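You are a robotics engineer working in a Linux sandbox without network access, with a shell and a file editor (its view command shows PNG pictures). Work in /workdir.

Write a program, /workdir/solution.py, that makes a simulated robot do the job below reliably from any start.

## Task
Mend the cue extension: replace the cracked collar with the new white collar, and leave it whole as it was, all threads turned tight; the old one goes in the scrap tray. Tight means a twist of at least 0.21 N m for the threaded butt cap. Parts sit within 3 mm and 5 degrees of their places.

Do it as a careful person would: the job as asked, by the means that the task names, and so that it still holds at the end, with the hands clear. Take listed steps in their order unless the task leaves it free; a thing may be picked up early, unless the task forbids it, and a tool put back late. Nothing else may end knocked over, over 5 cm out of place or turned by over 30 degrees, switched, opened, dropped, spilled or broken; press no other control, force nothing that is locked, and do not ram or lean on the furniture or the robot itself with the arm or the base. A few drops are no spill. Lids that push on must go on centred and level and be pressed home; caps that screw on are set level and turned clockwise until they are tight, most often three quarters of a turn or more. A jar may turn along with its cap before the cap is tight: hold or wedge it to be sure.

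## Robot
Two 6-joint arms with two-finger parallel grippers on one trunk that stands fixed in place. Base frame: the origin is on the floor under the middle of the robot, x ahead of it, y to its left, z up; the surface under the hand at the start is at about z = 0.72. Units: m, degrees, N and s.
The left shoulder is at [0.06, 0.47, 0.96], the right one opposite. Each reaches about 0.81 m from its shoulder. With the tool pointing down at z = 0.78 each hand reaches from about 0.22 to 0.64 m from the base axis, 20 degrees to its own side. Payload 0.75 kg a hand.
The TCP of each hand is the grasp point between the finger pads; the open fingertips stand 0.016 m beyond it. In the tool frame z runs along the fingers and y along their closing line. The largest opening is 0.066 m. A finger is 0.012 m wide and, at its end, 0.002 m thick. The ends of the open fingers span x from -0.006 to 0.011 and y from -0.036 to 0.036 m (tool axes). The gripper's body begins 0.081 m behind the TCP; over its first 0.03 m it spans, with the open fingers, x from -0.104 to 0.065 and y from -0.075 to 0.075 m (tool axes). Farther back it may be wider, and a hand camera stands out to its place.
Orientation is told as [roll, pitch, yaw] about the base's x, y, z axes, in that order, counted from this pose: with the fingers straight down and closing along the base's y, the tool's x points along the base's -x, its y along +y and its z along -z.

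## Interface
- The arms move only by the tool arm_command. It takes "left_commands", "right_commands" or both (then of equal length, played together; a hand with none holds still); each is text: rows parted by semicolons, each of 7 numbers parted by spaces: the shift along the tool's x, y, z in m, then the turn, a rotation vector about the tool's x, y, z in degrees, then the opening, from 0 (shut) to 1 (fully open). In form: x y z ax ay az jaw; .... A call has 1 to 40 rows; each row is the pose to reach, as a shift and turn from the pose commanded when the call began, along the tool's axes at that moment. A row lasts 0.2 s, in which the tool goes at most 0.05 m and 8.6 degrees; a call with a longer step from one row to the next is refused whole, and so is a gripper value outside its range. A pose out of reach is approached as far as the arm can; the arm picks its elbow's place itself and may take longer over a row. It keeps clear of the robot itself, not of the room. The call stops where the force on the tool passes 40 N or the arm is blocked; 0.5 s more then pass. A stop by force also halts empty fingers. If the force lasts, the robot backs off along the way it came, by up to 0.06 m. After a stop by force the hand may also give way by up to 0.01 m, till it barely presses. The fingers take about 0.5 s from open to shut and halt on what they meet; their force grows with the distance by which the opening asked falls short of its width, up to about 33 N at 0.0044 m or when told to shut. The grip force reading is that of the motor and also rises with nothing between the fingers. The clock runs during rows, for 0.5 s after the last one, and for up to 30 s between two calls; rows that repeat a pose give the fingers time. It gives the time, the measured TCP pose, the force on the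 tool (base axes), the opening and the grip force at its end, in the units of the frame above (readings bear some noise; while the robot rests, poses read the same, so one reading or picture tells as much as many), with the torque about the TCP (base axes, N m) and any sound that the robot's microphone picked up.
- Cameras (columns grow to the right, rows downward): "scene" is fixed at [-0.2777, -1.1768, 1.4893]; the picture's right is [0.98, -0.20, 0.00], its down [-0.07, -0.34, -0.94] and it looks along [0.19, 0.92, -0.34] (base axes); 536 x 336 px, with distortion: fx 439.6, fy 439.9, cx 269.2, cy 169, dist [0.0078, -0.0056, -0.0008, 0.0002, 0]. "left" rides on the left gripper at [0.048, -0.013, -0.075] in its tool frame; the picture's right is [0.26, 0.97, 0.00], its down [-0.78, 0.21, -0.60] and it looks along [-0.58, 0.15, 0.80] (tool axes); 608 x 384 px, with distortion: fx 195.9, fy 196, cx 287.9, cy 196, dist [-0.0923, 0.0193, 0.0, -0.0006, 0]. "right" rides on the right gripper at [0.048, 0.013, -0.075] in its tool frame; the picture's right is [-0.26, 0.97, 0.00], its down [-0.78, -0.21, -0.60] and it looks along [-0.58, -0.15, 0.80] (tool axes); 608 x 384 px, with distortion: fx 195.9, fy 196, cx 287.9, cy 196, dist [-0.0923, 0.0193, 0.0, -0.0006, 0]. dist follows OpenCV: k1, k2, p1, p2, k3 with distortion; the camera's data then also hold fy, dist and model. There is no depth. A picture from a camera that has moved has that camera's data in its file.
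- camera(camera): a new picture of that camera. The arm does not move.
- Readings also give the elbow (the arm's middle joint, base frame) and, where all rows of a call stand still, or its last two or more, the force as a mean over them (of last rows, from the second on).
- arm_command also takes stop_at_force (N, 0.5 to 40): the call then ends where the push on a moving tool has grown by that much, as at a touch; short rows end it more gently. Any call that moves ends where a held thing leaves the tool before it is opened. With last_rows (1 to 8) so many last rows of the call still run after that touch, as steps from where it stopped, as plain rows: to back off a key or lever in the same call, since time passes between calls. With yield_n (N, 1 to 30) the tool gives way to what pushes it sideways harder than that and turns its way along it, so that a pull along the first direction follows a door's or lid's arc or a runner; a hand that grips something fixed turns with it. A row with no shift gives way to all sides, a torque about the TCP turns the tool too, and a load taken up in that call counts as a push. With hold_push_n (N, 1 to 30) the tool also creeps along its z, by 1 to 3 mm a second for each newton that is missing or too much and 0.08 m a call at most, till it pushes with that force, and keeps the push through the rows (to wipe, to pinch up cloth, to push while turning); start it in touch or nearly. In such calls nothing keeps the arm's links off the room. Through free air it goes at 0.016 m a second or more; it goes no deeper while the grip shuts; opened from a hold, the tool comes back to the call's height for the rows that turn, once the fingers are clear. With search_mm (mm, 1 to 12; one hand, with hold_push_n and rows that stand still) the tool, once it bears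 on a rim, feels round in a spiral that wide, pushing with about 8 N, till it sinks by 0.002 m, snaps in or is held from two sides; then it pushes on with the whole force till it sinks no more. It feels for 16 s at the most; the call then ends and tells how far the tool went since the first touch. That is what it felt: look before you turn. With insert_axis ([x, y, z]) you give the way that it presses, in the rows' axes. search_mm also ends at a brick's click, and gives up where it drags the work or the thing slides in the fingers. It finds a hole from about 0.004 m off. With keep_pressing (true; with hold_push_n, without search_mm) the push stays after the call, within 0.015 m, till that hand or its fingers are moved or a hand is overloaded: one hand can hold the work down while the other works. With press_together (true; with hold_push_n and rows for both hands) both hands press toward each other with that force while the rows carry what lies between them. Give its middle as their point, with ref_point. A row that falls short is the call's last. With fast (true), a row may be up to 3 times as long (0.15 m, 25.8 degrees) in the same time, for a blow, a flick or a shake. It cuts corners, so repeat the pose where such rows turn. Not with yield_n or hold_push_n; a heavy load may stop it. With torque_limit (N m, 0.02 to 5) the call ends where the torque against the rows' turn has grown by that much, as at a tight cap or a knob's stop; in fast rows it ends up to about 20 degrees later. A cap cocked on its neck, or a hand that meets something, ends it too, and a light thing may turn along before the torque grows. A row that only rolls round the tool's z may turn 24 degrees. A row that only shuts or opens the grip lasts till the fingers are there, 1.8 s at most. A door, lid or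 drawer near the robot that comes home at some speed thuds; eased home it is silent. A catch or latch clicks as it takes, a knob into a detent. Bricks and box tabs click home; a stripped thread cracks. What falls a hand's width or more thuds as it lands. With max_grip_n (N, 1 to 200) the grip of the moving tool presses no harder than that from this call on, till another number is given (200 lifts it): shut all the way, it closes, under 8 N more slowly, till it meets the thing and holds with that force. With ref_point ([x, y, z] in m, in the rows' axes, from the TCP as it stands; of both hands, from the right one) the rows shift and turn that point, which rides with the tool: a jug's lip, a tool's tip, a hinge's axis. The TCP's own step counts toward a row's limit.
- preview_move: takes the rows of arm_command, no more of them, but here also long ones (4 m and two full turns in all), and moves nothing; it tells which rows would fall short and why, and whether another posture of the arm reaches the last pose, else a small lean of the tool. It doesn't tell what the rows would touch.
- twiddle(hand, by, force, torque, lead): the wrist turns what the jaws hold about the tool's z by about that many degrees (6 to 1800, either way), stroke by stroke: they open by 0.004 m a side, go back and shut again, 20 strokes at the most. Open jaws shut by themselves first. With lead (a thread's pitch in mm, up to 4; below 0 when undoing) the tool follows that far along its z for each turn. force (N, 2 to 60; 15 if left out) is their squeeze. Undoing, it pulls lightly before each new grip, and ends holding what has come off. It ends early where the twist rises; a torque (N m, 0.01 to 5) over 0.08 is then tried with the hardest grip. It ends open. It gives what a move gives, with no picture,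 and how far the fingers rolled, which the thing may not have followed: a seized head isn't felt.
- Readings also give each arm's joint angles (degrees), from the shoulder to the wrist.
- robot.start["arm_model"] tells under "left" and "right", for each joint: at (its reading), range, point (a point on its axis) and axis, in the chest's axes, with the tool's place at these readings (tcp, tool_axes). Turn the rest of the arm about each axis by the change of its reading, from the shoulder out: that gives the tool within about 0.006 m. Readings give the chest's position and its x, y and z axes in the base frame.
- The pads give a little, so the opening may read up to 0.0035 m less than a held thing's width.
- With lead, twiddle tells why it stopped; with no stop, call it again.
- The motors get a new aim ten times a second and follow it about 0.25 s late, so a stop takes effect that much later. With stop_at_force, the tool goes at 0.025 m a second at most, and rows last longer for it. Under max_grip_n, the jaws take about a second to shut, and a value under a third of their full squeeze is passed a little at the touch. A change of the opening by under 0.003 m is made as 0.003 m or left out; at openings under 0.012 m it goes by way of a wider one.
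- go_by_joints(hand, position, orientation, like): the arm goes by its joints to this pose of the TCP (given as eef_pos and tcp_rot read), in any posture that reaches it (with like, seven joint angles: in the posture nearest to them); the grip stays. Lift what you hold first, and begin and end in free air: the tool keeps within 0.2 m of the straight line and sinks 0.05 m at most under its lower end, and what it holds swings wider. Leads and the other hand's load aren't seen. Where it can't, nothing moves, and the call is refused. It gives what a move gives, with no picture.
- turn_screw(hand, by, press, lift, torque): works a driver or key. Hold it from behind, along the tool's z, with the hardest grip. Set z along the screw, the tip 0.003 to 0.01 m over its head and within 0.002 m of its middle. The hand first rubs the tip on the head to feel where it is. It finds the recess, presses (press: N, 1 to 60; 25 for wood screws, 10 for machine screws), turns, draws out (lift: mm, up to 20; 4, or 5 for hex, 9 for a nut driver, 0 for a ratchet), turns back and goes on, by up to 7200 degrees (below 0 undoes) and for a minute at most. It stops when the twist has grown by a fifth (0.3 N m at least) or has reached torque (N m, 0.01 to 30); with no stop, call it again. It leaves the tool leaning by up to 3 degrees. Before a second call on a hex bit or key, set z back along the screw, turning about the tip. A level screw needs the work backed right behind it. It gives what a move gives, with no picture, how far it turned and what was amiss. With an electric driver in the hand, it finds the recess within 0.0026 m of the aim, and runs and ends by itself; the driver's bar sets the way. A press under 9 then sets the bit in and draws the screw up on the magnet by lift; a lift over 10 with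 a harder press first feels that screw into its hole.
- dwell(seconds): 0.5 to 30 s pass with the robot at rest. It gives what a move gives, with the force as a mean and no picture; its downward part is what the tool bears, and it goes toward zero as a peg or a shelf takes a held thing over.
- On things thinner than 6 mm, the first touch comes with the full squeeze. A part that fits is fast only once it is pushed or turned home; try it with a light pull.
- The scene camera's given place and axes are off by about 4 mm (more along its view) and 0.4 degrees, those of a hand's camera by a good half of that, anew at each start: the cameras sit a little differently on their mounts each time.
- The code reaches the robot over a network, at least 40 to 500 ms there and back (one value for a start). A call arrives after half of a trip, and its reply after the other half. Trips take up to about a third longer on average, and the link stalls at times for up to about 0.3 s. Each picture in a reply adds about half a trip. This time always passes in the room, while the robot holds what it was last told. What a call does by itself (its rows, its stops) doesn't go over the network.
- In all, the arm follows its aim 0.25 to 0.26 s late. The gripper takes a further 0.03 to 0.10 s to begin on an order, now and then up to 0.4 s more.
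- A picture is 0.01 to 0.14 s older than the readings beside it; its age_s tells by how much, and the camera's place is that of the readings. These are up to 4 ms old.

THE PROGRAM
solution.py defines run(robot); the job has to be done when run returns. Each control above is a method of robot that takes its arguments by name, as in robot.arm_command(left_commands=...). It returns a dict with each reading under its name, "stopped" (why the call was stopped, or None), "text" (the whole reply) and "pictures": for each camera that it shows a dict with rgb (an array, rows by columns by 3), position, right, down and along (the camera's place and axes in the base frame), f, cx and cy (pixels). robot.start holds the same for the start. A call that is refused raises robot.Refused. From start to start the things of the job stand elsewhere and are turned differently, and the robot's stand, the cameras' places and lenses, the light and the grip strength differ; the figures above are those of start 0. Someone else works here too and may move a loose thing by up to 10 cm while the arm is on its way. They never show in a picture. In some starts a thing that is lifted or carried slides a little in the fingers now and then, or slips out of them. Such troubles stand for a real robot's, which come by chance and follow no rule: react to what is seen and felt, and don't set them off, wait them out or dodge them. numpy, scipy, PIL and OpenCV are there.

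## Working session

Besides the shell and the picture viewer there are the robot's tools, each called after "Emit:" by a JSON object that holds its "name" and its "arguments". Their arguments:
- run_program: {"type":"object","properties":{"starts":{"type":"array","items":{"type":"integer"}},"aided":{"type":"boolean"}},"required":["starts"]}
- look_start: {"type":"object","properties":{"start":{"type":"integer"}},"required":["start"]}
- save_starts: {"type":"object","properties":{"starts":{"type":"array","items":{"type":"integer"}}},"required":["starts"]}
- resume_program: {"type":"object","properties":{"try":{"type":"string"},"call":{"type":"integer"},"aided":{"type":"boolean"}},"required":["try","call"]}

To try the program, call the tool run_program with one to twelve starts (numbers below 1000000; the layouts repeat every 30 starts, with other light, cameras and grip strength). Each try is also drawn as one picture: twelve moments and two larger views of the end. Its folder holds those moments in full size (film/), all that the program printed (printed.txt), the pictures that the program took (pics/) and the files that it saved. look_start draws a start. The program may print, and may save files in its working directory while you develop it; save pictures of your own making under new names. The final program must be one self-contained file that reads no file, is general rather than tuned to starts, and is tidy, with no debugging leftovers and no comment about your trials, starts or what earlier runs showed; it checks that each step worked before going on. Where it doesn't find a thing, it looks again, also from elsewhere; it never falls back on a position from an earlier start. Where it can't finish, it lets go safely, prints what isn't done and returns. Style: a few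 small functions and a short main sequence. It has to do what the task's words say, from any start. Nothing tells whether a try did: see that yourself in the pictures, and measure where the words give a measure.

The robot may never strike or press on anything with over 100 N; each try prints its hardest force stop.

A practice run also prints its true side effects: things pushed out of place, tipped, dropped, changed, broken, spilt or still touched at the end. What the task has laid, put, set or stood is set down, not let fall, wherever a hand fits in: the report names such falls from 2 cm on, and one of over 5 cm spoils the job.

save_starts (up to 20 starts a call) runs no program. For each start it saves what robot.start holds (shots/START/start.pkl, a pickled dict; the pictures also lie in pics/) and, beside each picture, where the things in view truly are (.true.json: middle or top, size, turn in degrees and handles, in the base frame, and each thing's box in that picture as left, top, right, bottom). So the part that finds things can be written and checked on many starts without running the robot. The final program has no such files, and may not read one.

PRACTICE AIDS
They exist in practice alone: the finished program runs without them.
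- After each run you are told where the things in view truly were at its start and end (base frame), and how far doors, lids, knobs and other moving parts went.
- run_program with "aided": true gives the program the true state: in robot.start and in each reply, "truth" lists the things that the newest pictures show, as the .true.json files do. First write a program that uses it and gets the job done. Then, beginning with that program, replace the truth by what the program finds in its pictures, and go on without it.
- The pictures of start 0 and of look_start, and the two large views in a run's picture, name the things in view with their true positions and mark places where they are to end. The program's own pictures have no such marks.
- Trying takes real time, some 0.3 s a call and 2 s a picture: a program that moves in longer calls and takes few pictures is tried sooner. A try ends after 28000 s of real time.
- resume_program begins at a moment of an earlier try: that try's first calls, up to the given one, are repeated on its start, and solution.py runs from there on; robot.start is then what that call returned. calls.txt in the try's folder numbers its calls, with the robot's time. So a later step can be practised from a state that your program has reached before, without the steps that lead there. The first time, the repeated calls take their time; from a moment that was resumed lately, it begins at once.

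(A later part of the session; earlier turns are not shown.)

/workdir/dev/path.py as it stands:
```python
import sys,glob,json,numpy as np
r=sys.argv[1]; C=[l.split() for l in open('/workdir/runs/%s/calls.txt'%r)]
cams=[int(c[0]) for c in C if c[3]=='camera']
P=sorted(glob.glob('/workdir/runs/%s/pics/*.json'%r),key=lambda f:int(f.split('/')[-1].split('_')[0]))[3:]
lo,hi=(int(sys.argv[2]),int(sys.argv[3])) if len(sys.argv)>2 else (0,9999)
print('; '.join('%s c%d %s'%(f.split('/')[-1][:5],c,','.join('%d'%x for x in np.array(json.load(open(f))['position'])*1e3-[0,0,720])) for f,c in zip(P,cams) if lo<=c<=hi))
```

Emit:
{"name": "run_program", "arguments": {"starts": [7022,7055,7089,7120,7151,7183,7217,7248,7281,7312,7345,7376], "aided": false}}

```text
start 7022: the program ran to its end; ended at 776 s after 548 calls; force stops 0; side effects: none; picture: runs/029_start7022/film.png
truly, at the start (base frame, m): white collar middle [0.293, 0.145, 0.729], turned -57.0 degrees; silver trim ring middle [0.415, 0.06, 0.788], turned -90.0 degrees; red wooden sleeve middle [0.415, 0.06, 0.807], turned -90.0 degrees; brass balance weight middle [0.415, 0.06, 0.828], turned -90.0 degrees; blue inlay ring middle [0.415, 0.06, 0.84], turned -90.0 degrees; threaded butt cap middle [0.415, 0.06, 0.855], turned -90.0 degrees; push-on bumper middle [0.415, 0.06, 0.876], turned -90.0 degrees; cracked collar middle [0.415, 0.06, 0.774], turned -90.0 degrees; scrap tray top [0.455, -0.1, 0.724], turned -90.0 degrees; orange scrap tray middle [0.455, -0.1, 0.732], turned -90.0 degrees; red tape gun middle [0.364, 0.465, 0.749], turned 0.0 degrees; cue extension leaflet middle [0.717, 0.052, 0.853], turned -100.0 degrees
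truly, at the end (base frame, m): red wooden sleeve middle [0.415, 0.06, 0.807], turned -89.0 degrees; threaded butt cap middle [0.415, 0.06, 0.855], turned -143.0 degrees; push-on bumper middle [0.415, 0.06, 0.876], turned -90.0 degrees; cracked collar middle [0.463, -0.096, 0.733], turned -119.0 degrees; scrap tray top [0.455, -0.1, 0.724], turned -90.0 degrees; red tape gun middle [0.364, 0.465, 0.749], turned 0.0 degrees
truly, parts that move: brown carton right top flap turns from 90 (shut) to 0 (open) degrees: -0 at the start, -0 to -0 on the way, -0 at the end; brown carton back wall turns from 90 (shut) to 0 (open) degrees: 178 at the start, 178 to 178 on the way, 178 at the end; brown carton right bottom flap turns from 90 (shut) to 0 (open) degrees: -0 at the start, -0 to -0 on the way, -0 at the end
The cue extension is mended.

start 7055: the program ran to its end; ended at 904 s after 539 calls; force stops 0; side effects: none; picture: runs/029_start7055/film.png
truly, at the start (base frame, m): white collar middle [0.409, 0.183, 0.729], turned -56.0 degrees; silver trim ring middle [0.415, 0.06, 0.788], turned -90.0 degrees; red wooden sleeve middle [0.415, 0.06, 0.807], turned -90.0 degrees; brass balance weight middle [0.415, 0.06, 0.828], turned -90.0 degrees; blue inlay ring middle [0.415, 0.06, 0.84], turned -90.0 degrees; threaded butt cap middle [0.415, 0.06, 0.855], turned -90.0 degrees; push-on bumper middle [0.415, 0.06, 0.876], turned -90.0 degrees; cracked collar middle [0.415, 0.06, 0.774], turned -90.0 degrees; scrap tray top [0.455, -0.1, 0.724], turned -90.0 degrees; orange scrap tray middle [0.455, -0.1, 0.732], turned -90.0 degrees; red tape gun middle [0.364, 0.465, 0.749], turned 0.0 degrees; cue extension leaflet middle [0.709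, 0.188, 0.853], turned -81.0 degrees
truly, at the end (base frame, m): red wooden sleeve middle [0.415, 0.06, 0.807], turned -88.0 degrees; threaded butt cap middle [0.415, 0.06, 0.855], turned -132.0 degrees; push-on bumper middle [0.415, 0.06, 0.876], turned -90.0 degrees; cracked collar middle [0.462, -0.096, 0.733], turned -171.0 degrees; scrap tray top [0.455, -0.1, 0.724], turned -90.0 degrees; red tape gun middle [0.364, 0.465, 0.749], turned 0.0 degrees; orange scrap tray middle [0.455, -0.1, 0.732], turned -90.0 degrees
truly, parts that move: brown carton right top flap turns from 90 (shut) to 0 (open) degrees: -0 at the start, -0 to -0 on the way, -0 at the end; brown carton back wall turns from 90 (shut) to 0 (open) degrees: 178 at the start, 178 to 178 on the way, 178 at the end; brown carton back top flap turns from 90 (shut) to 0 (open) degrees: 0 at the start, 0 to 0 on the way, 0 at the end; brown carton back bottom flap turns from 90 (shut) to 0 (open) degrees: 0 at the start, 0 to 0 on the way, 0 at the end; brown carton right wall turns from 90 (shut) to 0 (open) degrees: 2 at the start, 2 to 2 on the way, 2 at the end
The cue extension is mended.

start 7089: the program ran to its end; ended at 885 s after 579 calls; force stops 0; side effects: none; picture: runs/029_start7089/film.png
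truly, at the start (base frame, m): white collar middle [0.318, 0.177, 0.729], turned -174.0 degrees; red wooden sleeve middle [0.465, 0.11, 0.807], turned -90.0 degrees; push-on bumper middle [0.465, 0.11, 0.876], turned -90.0 degrees; cracked collar middle [0.465, 0.11, 0.774], turned -90.0 degrees; scrap tray top [0.505, -0.05, 0.724], turned -90.0 degrees; orange scrap tray middle [0.505, -0.05, 0.732], turned -90.0 degrees; red tape gun middle [0.414, 0.515, 0.749], turned 0.0 degrees
truly, at the end (base frame, m): red wooden sleeve middle [0.465, 0.11, 0.807], turned -81.0 degrees; brass balance weight middle [0.465, 0.11, 0.828], turned -86.0 degrees; blue inlay ring middle [0.465, 0.11, 0.84], turned -88.0 degrees; threaded butt cap middle [0.465, 0.11, 0.855], turned -117.0 degrees; push-on bumper middle [0.465, 0.11, 0.876], turned -89.0 degrees; cracked collar middle [0.509, -0.046, 0.733], turned -128.0 degrees; scrap tray top [0.505, -0.05, 0.724], turned -90.0 degrees; red tape gun middle [0.414, 0.515, 0.749], turned 0.0 degrees
truly, parts that move: brown carton right top flap turns from 90 (shut) to 0 (open) degrees: -0 at the start, -0 to -0 on the way, -0 at the end; brown carton back wall turns from 90 (shut) to 0 (open) degrees: 178 at the start, 178 to 178 on the way, 178 at the end; brown carton back top flap turns from 90 (shut) to 0 (open) degrees: 0 at the start, 0 to 0 on the way, 0 at the end
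The cue extension is mended.

start 7120: the program ran to its end; ended at 982 s after 571 calls; force stops 0; side effects: none; picture: runs/029_start7120/film.png
truly, at the start (base frame, m): white collar middle [0.376, 0.168, 0.729], turned 116.0 degrees; silver trim ring middle [0.465, 0.11, 0.788], turned -90.0 degrees; red wooden sleeve middle [0.465, 0.11, 0.807], turned -90.0 degrees; cracked collar middle [0.465, 0.11, 0.774], turned -90.0 degrees; scrap tray top [0.505, -0.05, 0.724], turned -90.0 degrees; orange scrap tray middle [0.505, -0.05, 0.732], turned -90.0 degrees; red tape gun middle [0.414, 0.515, 0.749], turned 0.0 degrees
truly, at the end (base frame, m): red wooden sleeve middle [0.465, 0.11, 0.807], turned -78.0 degrees; brass balance weight middle [0.465, 0.109, 0.828], turned -90.0 degrees; blue inlay ring middle [0.465, 0.11, 0.84], turned -116.0 degrees; threaded butt cap middle [0.465, 0.11, 0.855], turned -119.0 degrees; push-on bumper middle [0.465, 0.11, 0.876], turned -88.0 degrees; cracked collar middle [0.51, -0.044, 0.733], turned -159.0 degrees; scrap tray top [0.505, -0.05, 0.724], turned -90.0 degrees; red tape gun middle [0.414, 0.515, 0.749], turned 0.0 degrees
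truly, parts that move: brown carton right top flap turns from 90 (shut) to 0 (open) degrees: -0 at the start, -0 to -0 on the way, -0 at the end; brown carton right wall turns from 90 (shut) to 0 (open) degrees: 2 at the start, 2 to 2 on the way, 2 at the end; brown carton back wall turns from 90 (shut) to 0 (open) degrees: 178 at the start, 178 to 178 on the way, 178 at the end
The cue extension is mended.

start 7151: the program ran to its end; ended at 719 s after 493 calls; force stops 0; side effects: none; picture: runs/029_start7151/film.png
truly, at the start (base frame, m): white collar middle [0.308, 0.11, 0.729], turned -88.0 degrees; silver trim ring middle [0.465, 0.11, 0.788], turned -90.0 degrees; red wooden sleeve middle [0.465, 0.11, 0.807], turned -90.0 degrees; brass balance weight middle [0.465, 0.11, 0.828], turned -90.0 degrees; blue inlay ring middle [0.465, 0.11, 0.84], turned -90.0 degrees; threaded butt cap middle [0.465, 0.11, 0.855], turned -90.0 degrees; push-on bumper middle [0.465, 0.11, 0.876], turned -90.0 degrees; cracked collar middle [0.465, 0.11, 0.774], turned -90.0 degrees; scrap tray top [0.505, -0.05, 0.724], turned -90.0 degrees; red tape gun middle [0.414, 0.515, 0.749], turned 0.0 degrees; orange scrap tray middle [0.505, -0.05, 0.732], turned -90.0 degrees
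truly, at the end (base frame, m): white collar middle [0.465, 0.11, 0.774], turned -80.0 degrees; silver trim ring middle [0.465, 0.11, 0.788], turned -86.0 degrees; red wooden sleeve middle [0.465, 0.11, 0.807], turned -81.0 degrees; brass balance weight middle [0.465, 0.11, 0.828], turned -82.0 degrees; blue inlay ring middle [0.465, 0.11, 0.84], turned -90.0 degrees; threaded butt cap middle [0.465, 0.11, 0.855], turned -132.0 degrees; push-on bumper middle [0.465, 0.11, 0.876], turned -88.0 degrees; cracked collar middle [0.508, -0.055, 0.733], turned -71.0 degrees; scrap tray top [0.505, -0.05, 0.724], turned -90.0 degrees; red tape gun middle [0.414, 0.515, 0.749], turned 0.0 degrees
truly, parts that move: brown carton right wall turns from 90 (shut) to 0 (open) degrees: 2 at the start, 2 to 2 on the way, 2 at the end; brown carton right top flap turns from 90 (shut) to 0 (open) degrees: -0 at the start, -0 to -0 on the way, -0 at the end; brown carton back wall turns from 90 (shut) to 0 (open) degrees: 178 at the start, 178 to 178 on the way, 178 at the end; brown carton back bottom flap turns from 90 (shut) to 0 (open) degrees: 0 at the start, 0 to 0 on the way, 0 at the end
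The cue extension is mended.

start 7183: the program ran to its end; ended at 859 s after 590 calls; force stops 0; side effects: none; picture: runs/029_start7183/film.png
truly, at the start (base frame, m): white collar middle [0.294, 0.145, 0.729], turned -162.0 degrees; silver trim ring middle [0.465, 0.11, 0.788], turned -90.0 degrees; red wooden sleeve middle [0.465, 0.11, 0.807], turned -90.0 degrees; brass balance weight middle [0.465, 0.11, 0.828], turned -90.0 degrees; blue inlay ring middle [0.465, 0.11, 0.84], turned -90.0 degrees; threaded butt cap middle [0.465, 0.11, 0.855], turned -90.0 degrees; push-on bumper middle [0.465, 0.11, 0.876], turned -90.0 degrees; cracked collar middle [0.465, 0.11, 0.774], turned -90.0 degrees; scrap tray top [0.505, -0.05, 0.724], turned -90.0 degrees; orange scrap tray middle [0.505, -0.05, 0.732], turned -90.0 degrees; red tape gun middle [0.414, 0.515, 0.749], turned 0.0 degrees
truly, at the end (base frame, m): white collar middle [0.465, 0.11, 0.774], turned -152.0 degrees; red wooden sleeve middle [0.465, 0.11, 0.807], turned -81.0 degrees; brass balance weight middle [0.465, 0.11, 0.828], turned -86.0 degrees; blue inlay ring middle [0.465, 0.11, 0.84], turned -90.0 degrees; threaded butt cap middle [0.465, 0.11, 0.855], turned -113.0 degrees; push-on bumper middle [0.465, 0.11, 0.876], turned -80.0 degrees; cracked collar middle [0.509, -0.047, 0.733], turned 155.0 degrees; scrap tray top [0.505, -0.05, 0.724], turned -90.0 degrees; red tape gun middle [0.414, 0.515, 0.749], turned 0.0 degrees
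truly, parts that move: brown carton right wall turns from 90 (shut) to 0 (open) degrees: 2 at the start, 2 to 2 on the way, 2 at the end; brown carton right top flap turns from 90 (shut) to 0 (open) degrees: -0 at the start, -0 to -0 on the way, -0 at the end; brown carton right bottom flap turns from 90 (shut) to 0 (open) degrees: -0 at the start, -0 to -0 on the way, -0 at the end
Trying again: the silver ring is not where it was
The cue extension is mended.

start 7217: the program ran to its end; ended at 777 s after 550 calls; force stops 0; side effects: none; picture: runs/029_start7217/film.png
truly, at the start (base frame, m): white collar middle [0.484, 0.25, 0.729], turned 42.0 degrees; silver trim ring middle [0.465, 0.11, 0.788], turned -90.0 degrees; red wooden sleeve middle [0.465, 0.11, 0.807], turned -90.0 degrees; brass balance weight middle [0.465, 0.11, 0.828], turned -90.0 degrees; blue inlay ring middle [0.465, 0.11, 0.84], turned -90.0 degrees; threaded butt cap middle [0.465, 0.11, 0.855], turned -90.0 degrees; push-on bumper middle [0.465, 0.11, 0.876], turned -90.0 degrees; cracked collar middle [0.465, 0.11, 0.774], turned -90.0 degrees; scrap tray top [0.505, -0.05, 0.724], turned -90.0 degrees; orange scrap tray middle [0.505, -0.05, 0.732], turned -90.0 degrees; red tape gun middle [0.414, 0.515, 0.749], turned 0.0 degrees; cue extension leaflet middle [0.764, 0.164, 0.853], turned -102.0 degrees
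truly, at the end (base frame, m): red wooden sleeve middle [0.465, 0.11, 0.807], turned -89.0 degrees; brass balance weight middle [0.465, 0.11, 0.828], turned -89.0 degrees; blue inlay ring middle [0.465, 0.11, 0.84], turned -89.0 degrees; threaded butt cap middle [0.465, 0.11, 0.855], turned -124.0 degrees; push-on bumper middle [0.465, 0.11, 0.876], turned -85.0 degrees; cracked collar middle [0.509, -0.05, 0.733], turned -129.0 degrees; scrap tray top [0.505, -0.05, 0.724], turned -90.0 degrees; red tape gun middle [0.414, 0.515, 0.749], turned 0.0 degrees
truly, parts that move: brown carton right top flap turns from 90 (shut) to 0 (open) degrees: -0 at the start, -0 to -0 on the way, -0 at the end; brown carton right wall turns from 90 (shut) to 0 (open) degrees: 2 at the start, 2 to 2 on the way, 2 at the end; brown carton back wall turns from 90 (shut) to 0 (open) degrees: 178 at the start, 178 to 178 on the way, 178 at the end; brown carton back top flap turns from 90 (shut) to 0 (open) degrees: 0 at the start, 0 to 0 on the way, 0 at the end
The cue extension is mended.

start 7248: the program ran to its end; ended at 817 s after 568 calls; force stops 1, the hardest at 43 N; side effects: none; picture: runs/029_start7248/film.png
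truly, at the start (base frame, m): white collar middle [0.329, 0.15, 0.729], turned -63.0 degrees; silver trim ring middle [0.415, 0.06, 0.788], turned -90.0 degrees; red wooden sleeve middle [0.415, 0.06, 0.807], turned -90.0 degrees; brass balance weight middle [0.415, 0.06, 0.828], turned -90.0 degrees; blue inlay ring middle [0.415, 0.06, 0.84], turned -90.0 degrees; threaded butt cap middle [0.415, 0.06, 0.855], turned -90.0 degrees; push-on bumper middle [0.415, 0.06, 0.876], turned -90.0 degrees; cracked collar middle [0.415, 0.06, 0.774], turned -90.0 degrees; scrap tray top [0.455, -0.1, 0.724], turned -90.0 degrees; orange scrap tray middle [0.455, -0.1, 0.732], turned -90.0 degrees
truly, at the end (base frame, m): white collar middle [0.415, 0.06, 0.774], turned -52.0 degrees; silver trim ring middle [0.415, 0.059, 0.788], turned -86.0 degrees; red wooden sleeve middle [0.415, 0.06, 0.807], turned -86.0 degrees; brass balance weight middle [0.415, 0.06, 0.828], turned -86.0 degrees; blue inlay ring middle [0.415, 0.06, 0.84], turned -88.0 degrees; threaded butt cap middle [0.415, 0.06, 0.855], turned -134.0 degrees; push-on bumper middle [0.205, 0.061, 0.734], turned -79.0 degrees; cracked collar middle [0.46, -0.094, 0.733], turned -51.0 degrees; scrap tray top [0.455, -0.1, 0.724], turned -90.0 degrees; red tape gun middle [0.364, 0.465, 0.749], turned 0.0 degrees; orange scrap tray middle [0.455, -0.1, 0.732], turned -90.0 degrees
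truly, parts that move: brown carton right top flap turns from 90 (shut) to 0 (open) degrees: -0 at the start, -0 to -0 on the way, -0 at the end; brown carton back wall turns from 90 (shut) to 0 (open) degrees: 178 at the start, 178 to 178 on the way, 178 at the end; brown carton back top flap turns from 90 (shut) to 0 (open) degrees: 0 at the start, 0 to 0 on the way, 0 at the end; brown carton back bottom flap turns from 90 (shut) to 0 (open) degrees: 0 at the start, 0 to 0 on the way, 0 at the end; brown carton right wall turns from 90 (shut) to 0 (open) degrees: 2 at the start, 2 to 2 on the way, 2 at the end
Trying again: stopped in row 4 (left hand): the force on the tool passed its limit at 43 N (the readings are from after the stop); the commanded pose is now the measured one
Stopped: no hand can get at the bumper. Not done: put on the bumper; see that the cracked collar is still in the tray.

start 7281: the program ran to its end; ended at 886 s after 496 calls; force stops 0; side effects: none; picture: runs/029_start7281/film.png
truly, at the start (base frame, m): white collar middle [0.518, 0.182, 0.729], turned 22.0 degrees; silver trim ring middle [0.465, 0.11, 0.788], turned -90.0 degrees; red wooden sleeve middle [0.465, 0.11, 0.807], turned -90.0 degrees; brass balance weight middle [0.465, 0.11, 0.828], turned -90.0 degrees; blue inlay ring middle [0.465, 0.11, 0.84], turned -90.0 degrees; threaded butt cap middle [0.465, 0.11, 0.855], turned -90.0 degrees; push-on bumper middle [0.465, 0.11, 0.876], turned -90.0 degrees; cracked collar middle [0.465, 0.11, 0.774], turned -90.0 degrees; scrap tray top [0.505, -0.05, 0.724], turned -90.0 degrees; orange scrap tray middle [0.505, -0.05, 0.732], turned -90.0 degrees; cue extension leaflet middle [0.697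, 0.227, 0.853], turned -91.0 degrees; red tape gun middle [0.414, 0.515, 0.749], turned 0.0 degrees
truly, at the end (base frame, m): red wooden sleeve middle [0.465, 0.11, 0.807], turned -81.0 degrees; threaded butt cap middle [0.465, 0.11, 0.855], turned -129.0 degrees; push-on bumper middle [0.465, 0.11, 0.876], turned -87.0 degrees; cracked collar middle [0.508, -0.054, 0.733], turned -86.0 degrees; scrap tray top [0.505, -0.051, 0.724], turned -90.0 degrees; red tape gun middle [0.414, 0.515, 0.749], turned 0.0 degrees
truly, parts that move: brown carton right wall turns from 90 (shut) to 0 (open) degrees: 2 at the start, 2 to 2 on the way, 2 at the end; brown carton right top flap turns from 90 (shut) to 0 (open) degrees: -0 at the start, -0 to -0 on the way, -0 at the end; brown carton back wall turns from 90 (shut) to 0 (open) degrees: 178 at the start, 178 to 178 on the way, 178 at the end; brown carton back bottom flap turns from 90 (shut) to 0 (open) degrees: 0 at the start, 0 to 0 on the way, 0 at the end; brown carton back top flap turns from 90 (shut) to 0 (open) degrees: 0 at the start, 0 to 0 on the way, 0 at the end
The cue extension is mended.

start 7312: the program ran to its end; ended at 780 s after 548 calls; force stops 0; side effects: none; picture: runs/029_start7312/film.png
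truly, at the start (base frame, m): white collar middle [0.489, 0.185, 0.729], turned 105.0 degrees; silver trim ring middle [0.415, 0.06, 0.788], turned -90.0 degrees; red wooden sleeve middle [0.415, 0.06, 0.807], turned -90.0 degrees; brass balance weight middle [0.415, 0.06, 0.828], turned -90.0 degrees; blue inlay ring middle [0.415, 0.06, 0.84], turned -90.0 degrees; threaded butt cap middle [0.415, 0.06, 0.855], turned -90.0 degrees; push-on bumper middle [0.415, 0.06, 0.876], turned -90.0 degrees; cracked collar middle [0.415, 0.06, 0.774], turned -90.0 degrees; scrap tray top [0.455, -0.1, 0.724], turned -90.0 degrees; orange scrap tray middle [0.455, -0.1, 0.732], turned -90.0 degrees
truly, at the end (base frame, m): threaded butt cap middle [0.415, 0.06, 0.855], turned -134.0 degrees; push-on bumper middle [0.415, 0.06, 0.876], turned -90.0 degrees; cracked collar middle [0.458, -0.097, 0.733], turned -128.0 degrees; scrap tray top [0.455, -0.1, 0.724], turned -90.0 degrees; red tape gun middle [0.364, 0.465, 0.749], turned 0.0 degrees
truly, parts that move: brown carton right top flap turns from 90 (shut) to 0 (open) degrees: -0 at the start, -0 to -0 on the way, -0 at the end; brown carton back wall turns from 90 (shut) to 0 (open) degrees: 178 at the start, 178 to 178 on the way, 178 at the end; brown carton back top flap turns from 90 (shut) to 0 (open) degrees: 0 at the start, 0 to 0 on the way, 0 at the end; brown carton right wall turns from 90 (shut) to 0 (open) degrees: 2 at the start, 2 to 2 on the way, 2 at the end
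The cue extension is mended.

start 7345: the program ran to its end; ended at 819 s after 555 calls; force stops 0; side effects: none; picture: runs/029_start7345/film.png
truly, at the start (base frame, m): white collar middle [0.347, 0.179, 0.729], turned -142.0 degrees; silver trim ring middle [0.415, 0.06, 0.788], turned -90.0 degrees; red wooden sleeve middle [0.415, 0.06, 0.807], turned -90.0 degrees; brass balance weight middle [0.415, 0.06, 0.828], turned -90.0 degrees; blue inlay ring middle [0.415, 0.06, 0.84], turned -90.0 degrees; threaded butt cap middle [0.415, 0.06, 0.855], turned -90.0 degrees; push-on bumper middle [0.415, 0.06, 0.876], turned -90.0 degrees; cracked collar middle [0.415, 0.06, 0.774], turned -90.0 degrees; scrap tray top [0.455, -0.1, 0.724], turned -90.0 degrees; orange scrap tray middle [0.455, -0.1, 0.732], turned -90.0 degrees; red tape gun middle [0.364, 0.465, 0.749], turned 0.0 degrees
truly, at the end (base frame, m): white collar middle [0.415, 0.06, 0.774], turned -153.0 degrees; silver trim ring middle [0.415, 0.06, 0.788], turned -71.0 degrees; red wooden sleeve middle [0.415, 0.06, 0.807], turned -85.0 degrees; brass balance weight middle [0.415, 0.06, 0.828], turned -85.0 degrees; blue inlay ring middle [0.415, 0.06, 0.84], turned -87.0 degrees; threaded butt cap middle [0.415, 0.06, 0.855], turned -133.0 degrees; push-on bumper middle [0.415, 0.06, 0.876], turned -91.0 degrees; cracked collar middle [0.46, -0.093, 0.733], turned -168.0 degrees; scrap tray top [0.455, -0.1, 0.724], turned -90.0 degrees; red tape gun middle [0.364, 0.465, 0.749], turned 0.0 degrees; orange scrap tray middle [0.455, -0.1, 0.732], turned -90.0 degrees
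truly, parts that move: brown carton right wall turns from 90 (shut) to 0 (open) degrees: 2 at the start, 2 to 2 on the way, 2 at the end; brown carton right top flap turns from 90 (shut) to 0 (open) degrees: -0 at the start, -0 to -0 on the way, -0 at the end; brown carton back wall turns from 90 (shut) to 0 (open) degrees: 178 at the start, 178 to 178 on the way, 178 at the end; brown carton back top flap turns from 90 (shut) to 0 (open) degrees: 0 at the start, 0 to 0 on the way, 0 at the end
The cue extension is mended.

start 7376: the program ran to its end; ended at 825 s after 559 calls; force stops 0; side effects: none; picture: runs/029_start7376/film.png
truly, at the start (base frame, m): white collar middle [0.372, 0.143, 0.729], turned 125.0 degrees; silver trim ring middle [0.415, 0.06, 0.788], turned -90.0 degrees; red wooden sleeve middle [0.415, 0.06, 0.807], turned -90.0 degrees; brass balance weight middle [0.415, 0.06, 0.828], turned -90.0 degrees; blue inlay ring middle [0.415, 0.06, 0.84], turned -90.0 degrees; threaded butt cap middle [0.415, 0.06, 0.855], turned -90.0 degrees; push-on bumper middle [0.415, 0.06, 0.876], turned -90.0 degrees; cracked collar middle [0.415, 0.06, 0.774], turned -90.0 degrees; scrap tray top [0.455, -0.1, 0.724], turned -90.0 degrees; cue extension leaflet middle [0.645, 0.052, 0.853], turned -90.0 degrees; orange scrap tray middle [0.455, -0.1, 0.732], turned -90.0 degrees; red tape gun middle [0.364, 0.465, 0.749], turned 0.0 degrees
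truly, at the end (base frame, m): red wooden sleeve middle [0.415, 0.06, 0.807], turned -87.0 degrees; brass balance weight middle [0.415, 0.06, 0.828], turned -87.0 degrees; blue inlay ring middle [0.415, 0.06, 0.84], turned -88.0 degrees; threaded butt cap middle [0.415, 0.06, 0.855], turned -132.0 degrees; push-on bumper middle [0.415, 0.06, 0.876], turned -89.0 degrees; cracked collar middle [0.461, -0.096, 0.733], turned -128.0 degrees; scrap tray top [0.455, -0.1, 0.724], turned -90.0 degrees; red tape gun middle [0.364, 0.465, 0.749], turned 0.0 degrees
truly, parts that move: brown carton right top flap turns from 90 (shut) to 0 (open) degrees: -0 at the start, -0 to -0 on the way, -0 at the end; brown carton back wall turns from 90 (shut) to 0 (open) degrees: 178 at the start, 178 to 178 on the way, 178 at the end; brown carton back top flap turns from 90 (shut) to 0 (open) degrees: 0 at the start, 0 to 0 on the way, 0 at the end
The cue extension is mended.
```

```bash
cd /workdir; md5sum solution.py /tmp/final_029.py; python3 dev/path.py 029_start7248 500 600; echo; python3 dev/path.py 029_start7248 20 60; tail -45 runs/029_start7248/calls.txt | tr '\n' ';'
```

```text
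fb8a36cde259b95fa1f3a1c278f59efc  solution.py
fb8a36cde259b95fa1f3a1c278f59efc  /tmp/final_029.py
555_l c503 414,113,219; 558_l c506 368,97,265; 560_l c508 366,212,266; 563_l c511 371,210,116; 565_l c513 371,212,89; 571_l c519 367,214,117; 574_l c522 365,100,262; 577_l c525 366,100,253; 590_l c537 368,96,261; 592_l c539 376,87,275; 612_l c559 368,97,264; 614_l c561 375,140,339; 616_l c563 433,172,324; 618_l c565 243,152,341; 621_l c567 167,112,260

024_l c20 239,152,340; 027_l c22 284,189,259; 029_l c24 361,102,260; 032_l c26 363,98,262; 035_l c29 364,98,262; 037_l c31 366,96,236; 046_l c38 364,99,261; 048_l c40 366,211,267; 061_l c51 367,210,263; 064_l c53 365,98,262; 069_l c57 461,52,223
524 759.2 s arm_command;525 759.3 s camera;526 760.4 s arm_command;527 761.4 s arm_command;528 762.4 s arm_command;529 763.3 s arm_command;530 764.9 s arm_command;531 770.1 s arm_command;532 771.1 s arm_command;533 772.1 s arm_command;534 773.7 s arm_command;535 774.6 s arm_command;536 775.6 s arm_command;537 775.7 s camera;538 777.4 s arm_command;539 777.4 s camera;540 778.7 s arm_command;541 779.6 s arm_command;542 780.6 s arm_command;543 781.6 s arm_command;544 782.6 s arm_command;545 783.7 s arm_command;546 784.7 s arm_command;547 786.3 s arm_command;548 787.9 s arm_command;549 789.4 s arm_command;550 791.0 s arm_command;551 792.6 s arm_command;552 794.2 s arm_command;553 795.7 s arm_command;554 797.3 s arm_command;555 798.6 s arm_command;556 800.0 s arm_command;557 801.6 s arm_command;558 804.0 s arm_command;559 804.0 s camera;560 805.9 s arm_command;561 806.0 s camera;562 807.8 s arm_command;563 807.8 s camera;564 810.5 s arm_command;565 810.6 s camera;566 813.0 s arm_command;567 813.0 s camera;568 816.7 s arm_command;
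```

View /workdir/runs/029_start7248/film.png

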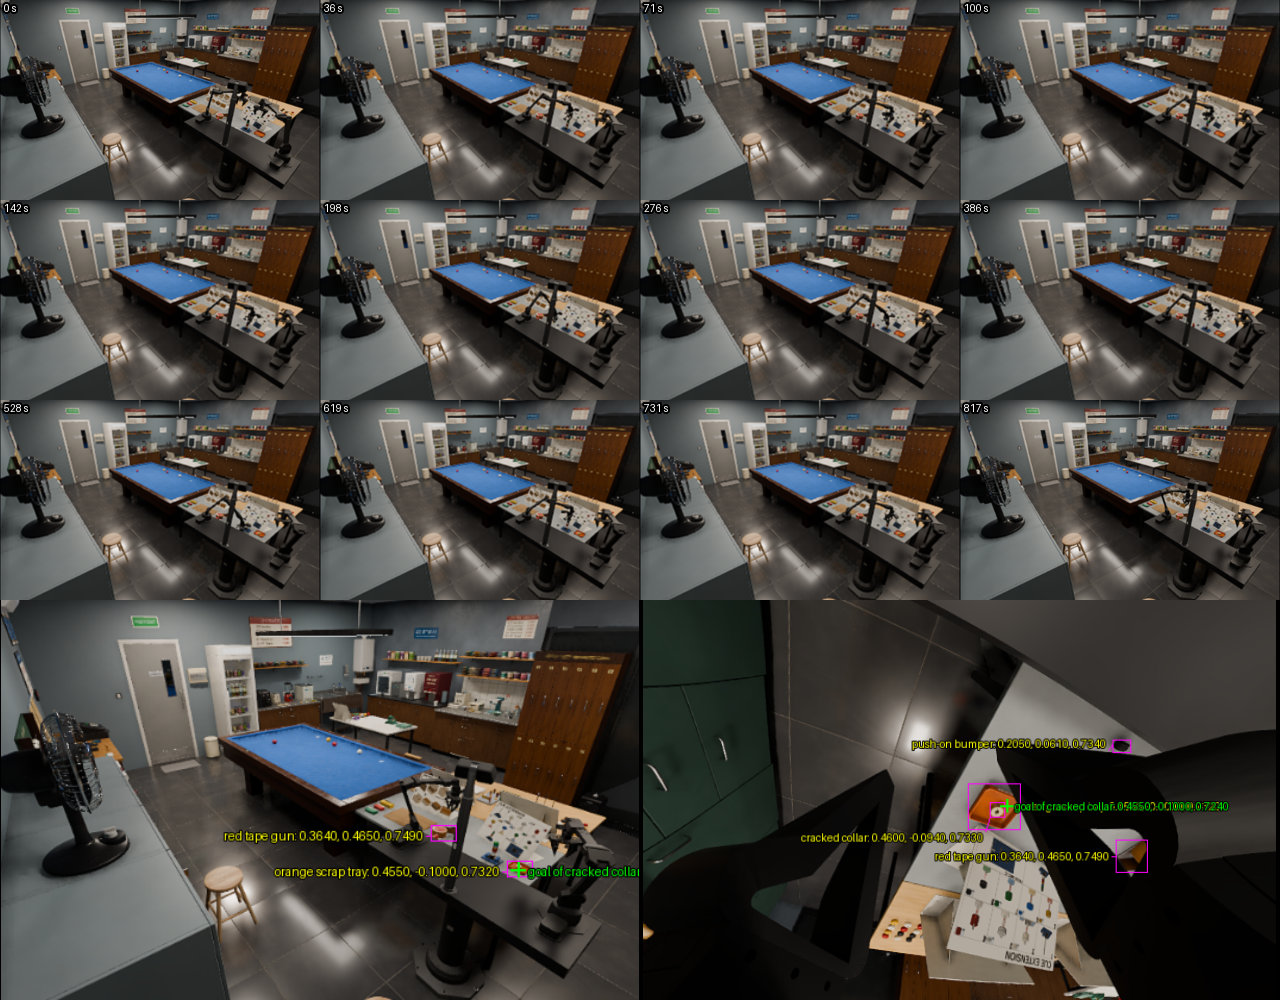

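```bash
cd /workdir; md5sum solution.py /tmp/final_029.py; wc -l solution.py src/*.py; cat dev/seq.py; ls runs/029_start7248; ls runs/029_start7248/pics | tail -60
```

```text
fb8a36cde259b95fa1f3a1c278f59efc  solution.py
fb8a36cde259b95fa1f3a1c278f59efc  /tmp/final_029.py
  1247 solution.py
   379 src/a_vision.py
   254 src/b_arm.py
   614 src/c_job.py
    66 src/z_dev.py
  2560 total
import sys,glob,cv2,numpy as np
d='/workdir/runs/'+sys.argv[1]; lo,hi,cols=map(int,sys.argv[2:5])
n=lambda f:int(f.split('/')[-1].split('_')[0])
P=[f for f in sorted(glob.glob(d+'/pics/*.png'),key=n) if lo<=n(f)<=hi]; ims=[]
for f in P:
    im=np.ascontiguousarray(cv2.imread(f)[::-1,::-1]); im=cv2.resize((255*(im/255.)**.75).astype('u1')[90:,110:530],None,fx=.7,fy=.7,interpolation=cv2.INTER_AREA)
    cv2.putText(im,f.split('/')[-1][:5],(4,16),0,.55,(0,255,255),2); ims.append(im)
while len(ims)%cols: ims.append(ims[0]*0)
cv2.imwrite('/tmp/m.png',np.vstack([np.hstack(ims[i:i+cols]) for i in range(0,len(ims),cols)])); print(len(P))
calls.txt
film
film.png
pics
printed.txt
solution.py
452_left.json
452_left.png
455_left.json
455_left.png
466_left.json
466_left.png
468_left.json
468_left.png
471_left.json
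471_left.png
474_left.json
474_left.png
478_left.json
478_left.png
481_left.json
481_left.png
484_left.json
484_left.png
493_left.json
493_left.png
497_left.json
497_left.png
511_left.json
511_left.png
519_left.json
519_left.png
531_left.json
531_left.png
541_left.json
541_left.png
555_left.json
555_left.png
558_left.json
558_left.png
560_left.json
560_left.png
563_left.json
563_left.png
565_left.json
565_left.png
571_left.json
571_left.png
574_left.json
574_left.png
577_left.json
577_left.png
590_left.json
590_left.png
592_left.json
592_left.png
612_left.json
612_left.png
614_left.json
614_left.png
616_left.json
616_left.png
618_left.json
618_left.png
621_left.json
621_left.png
```

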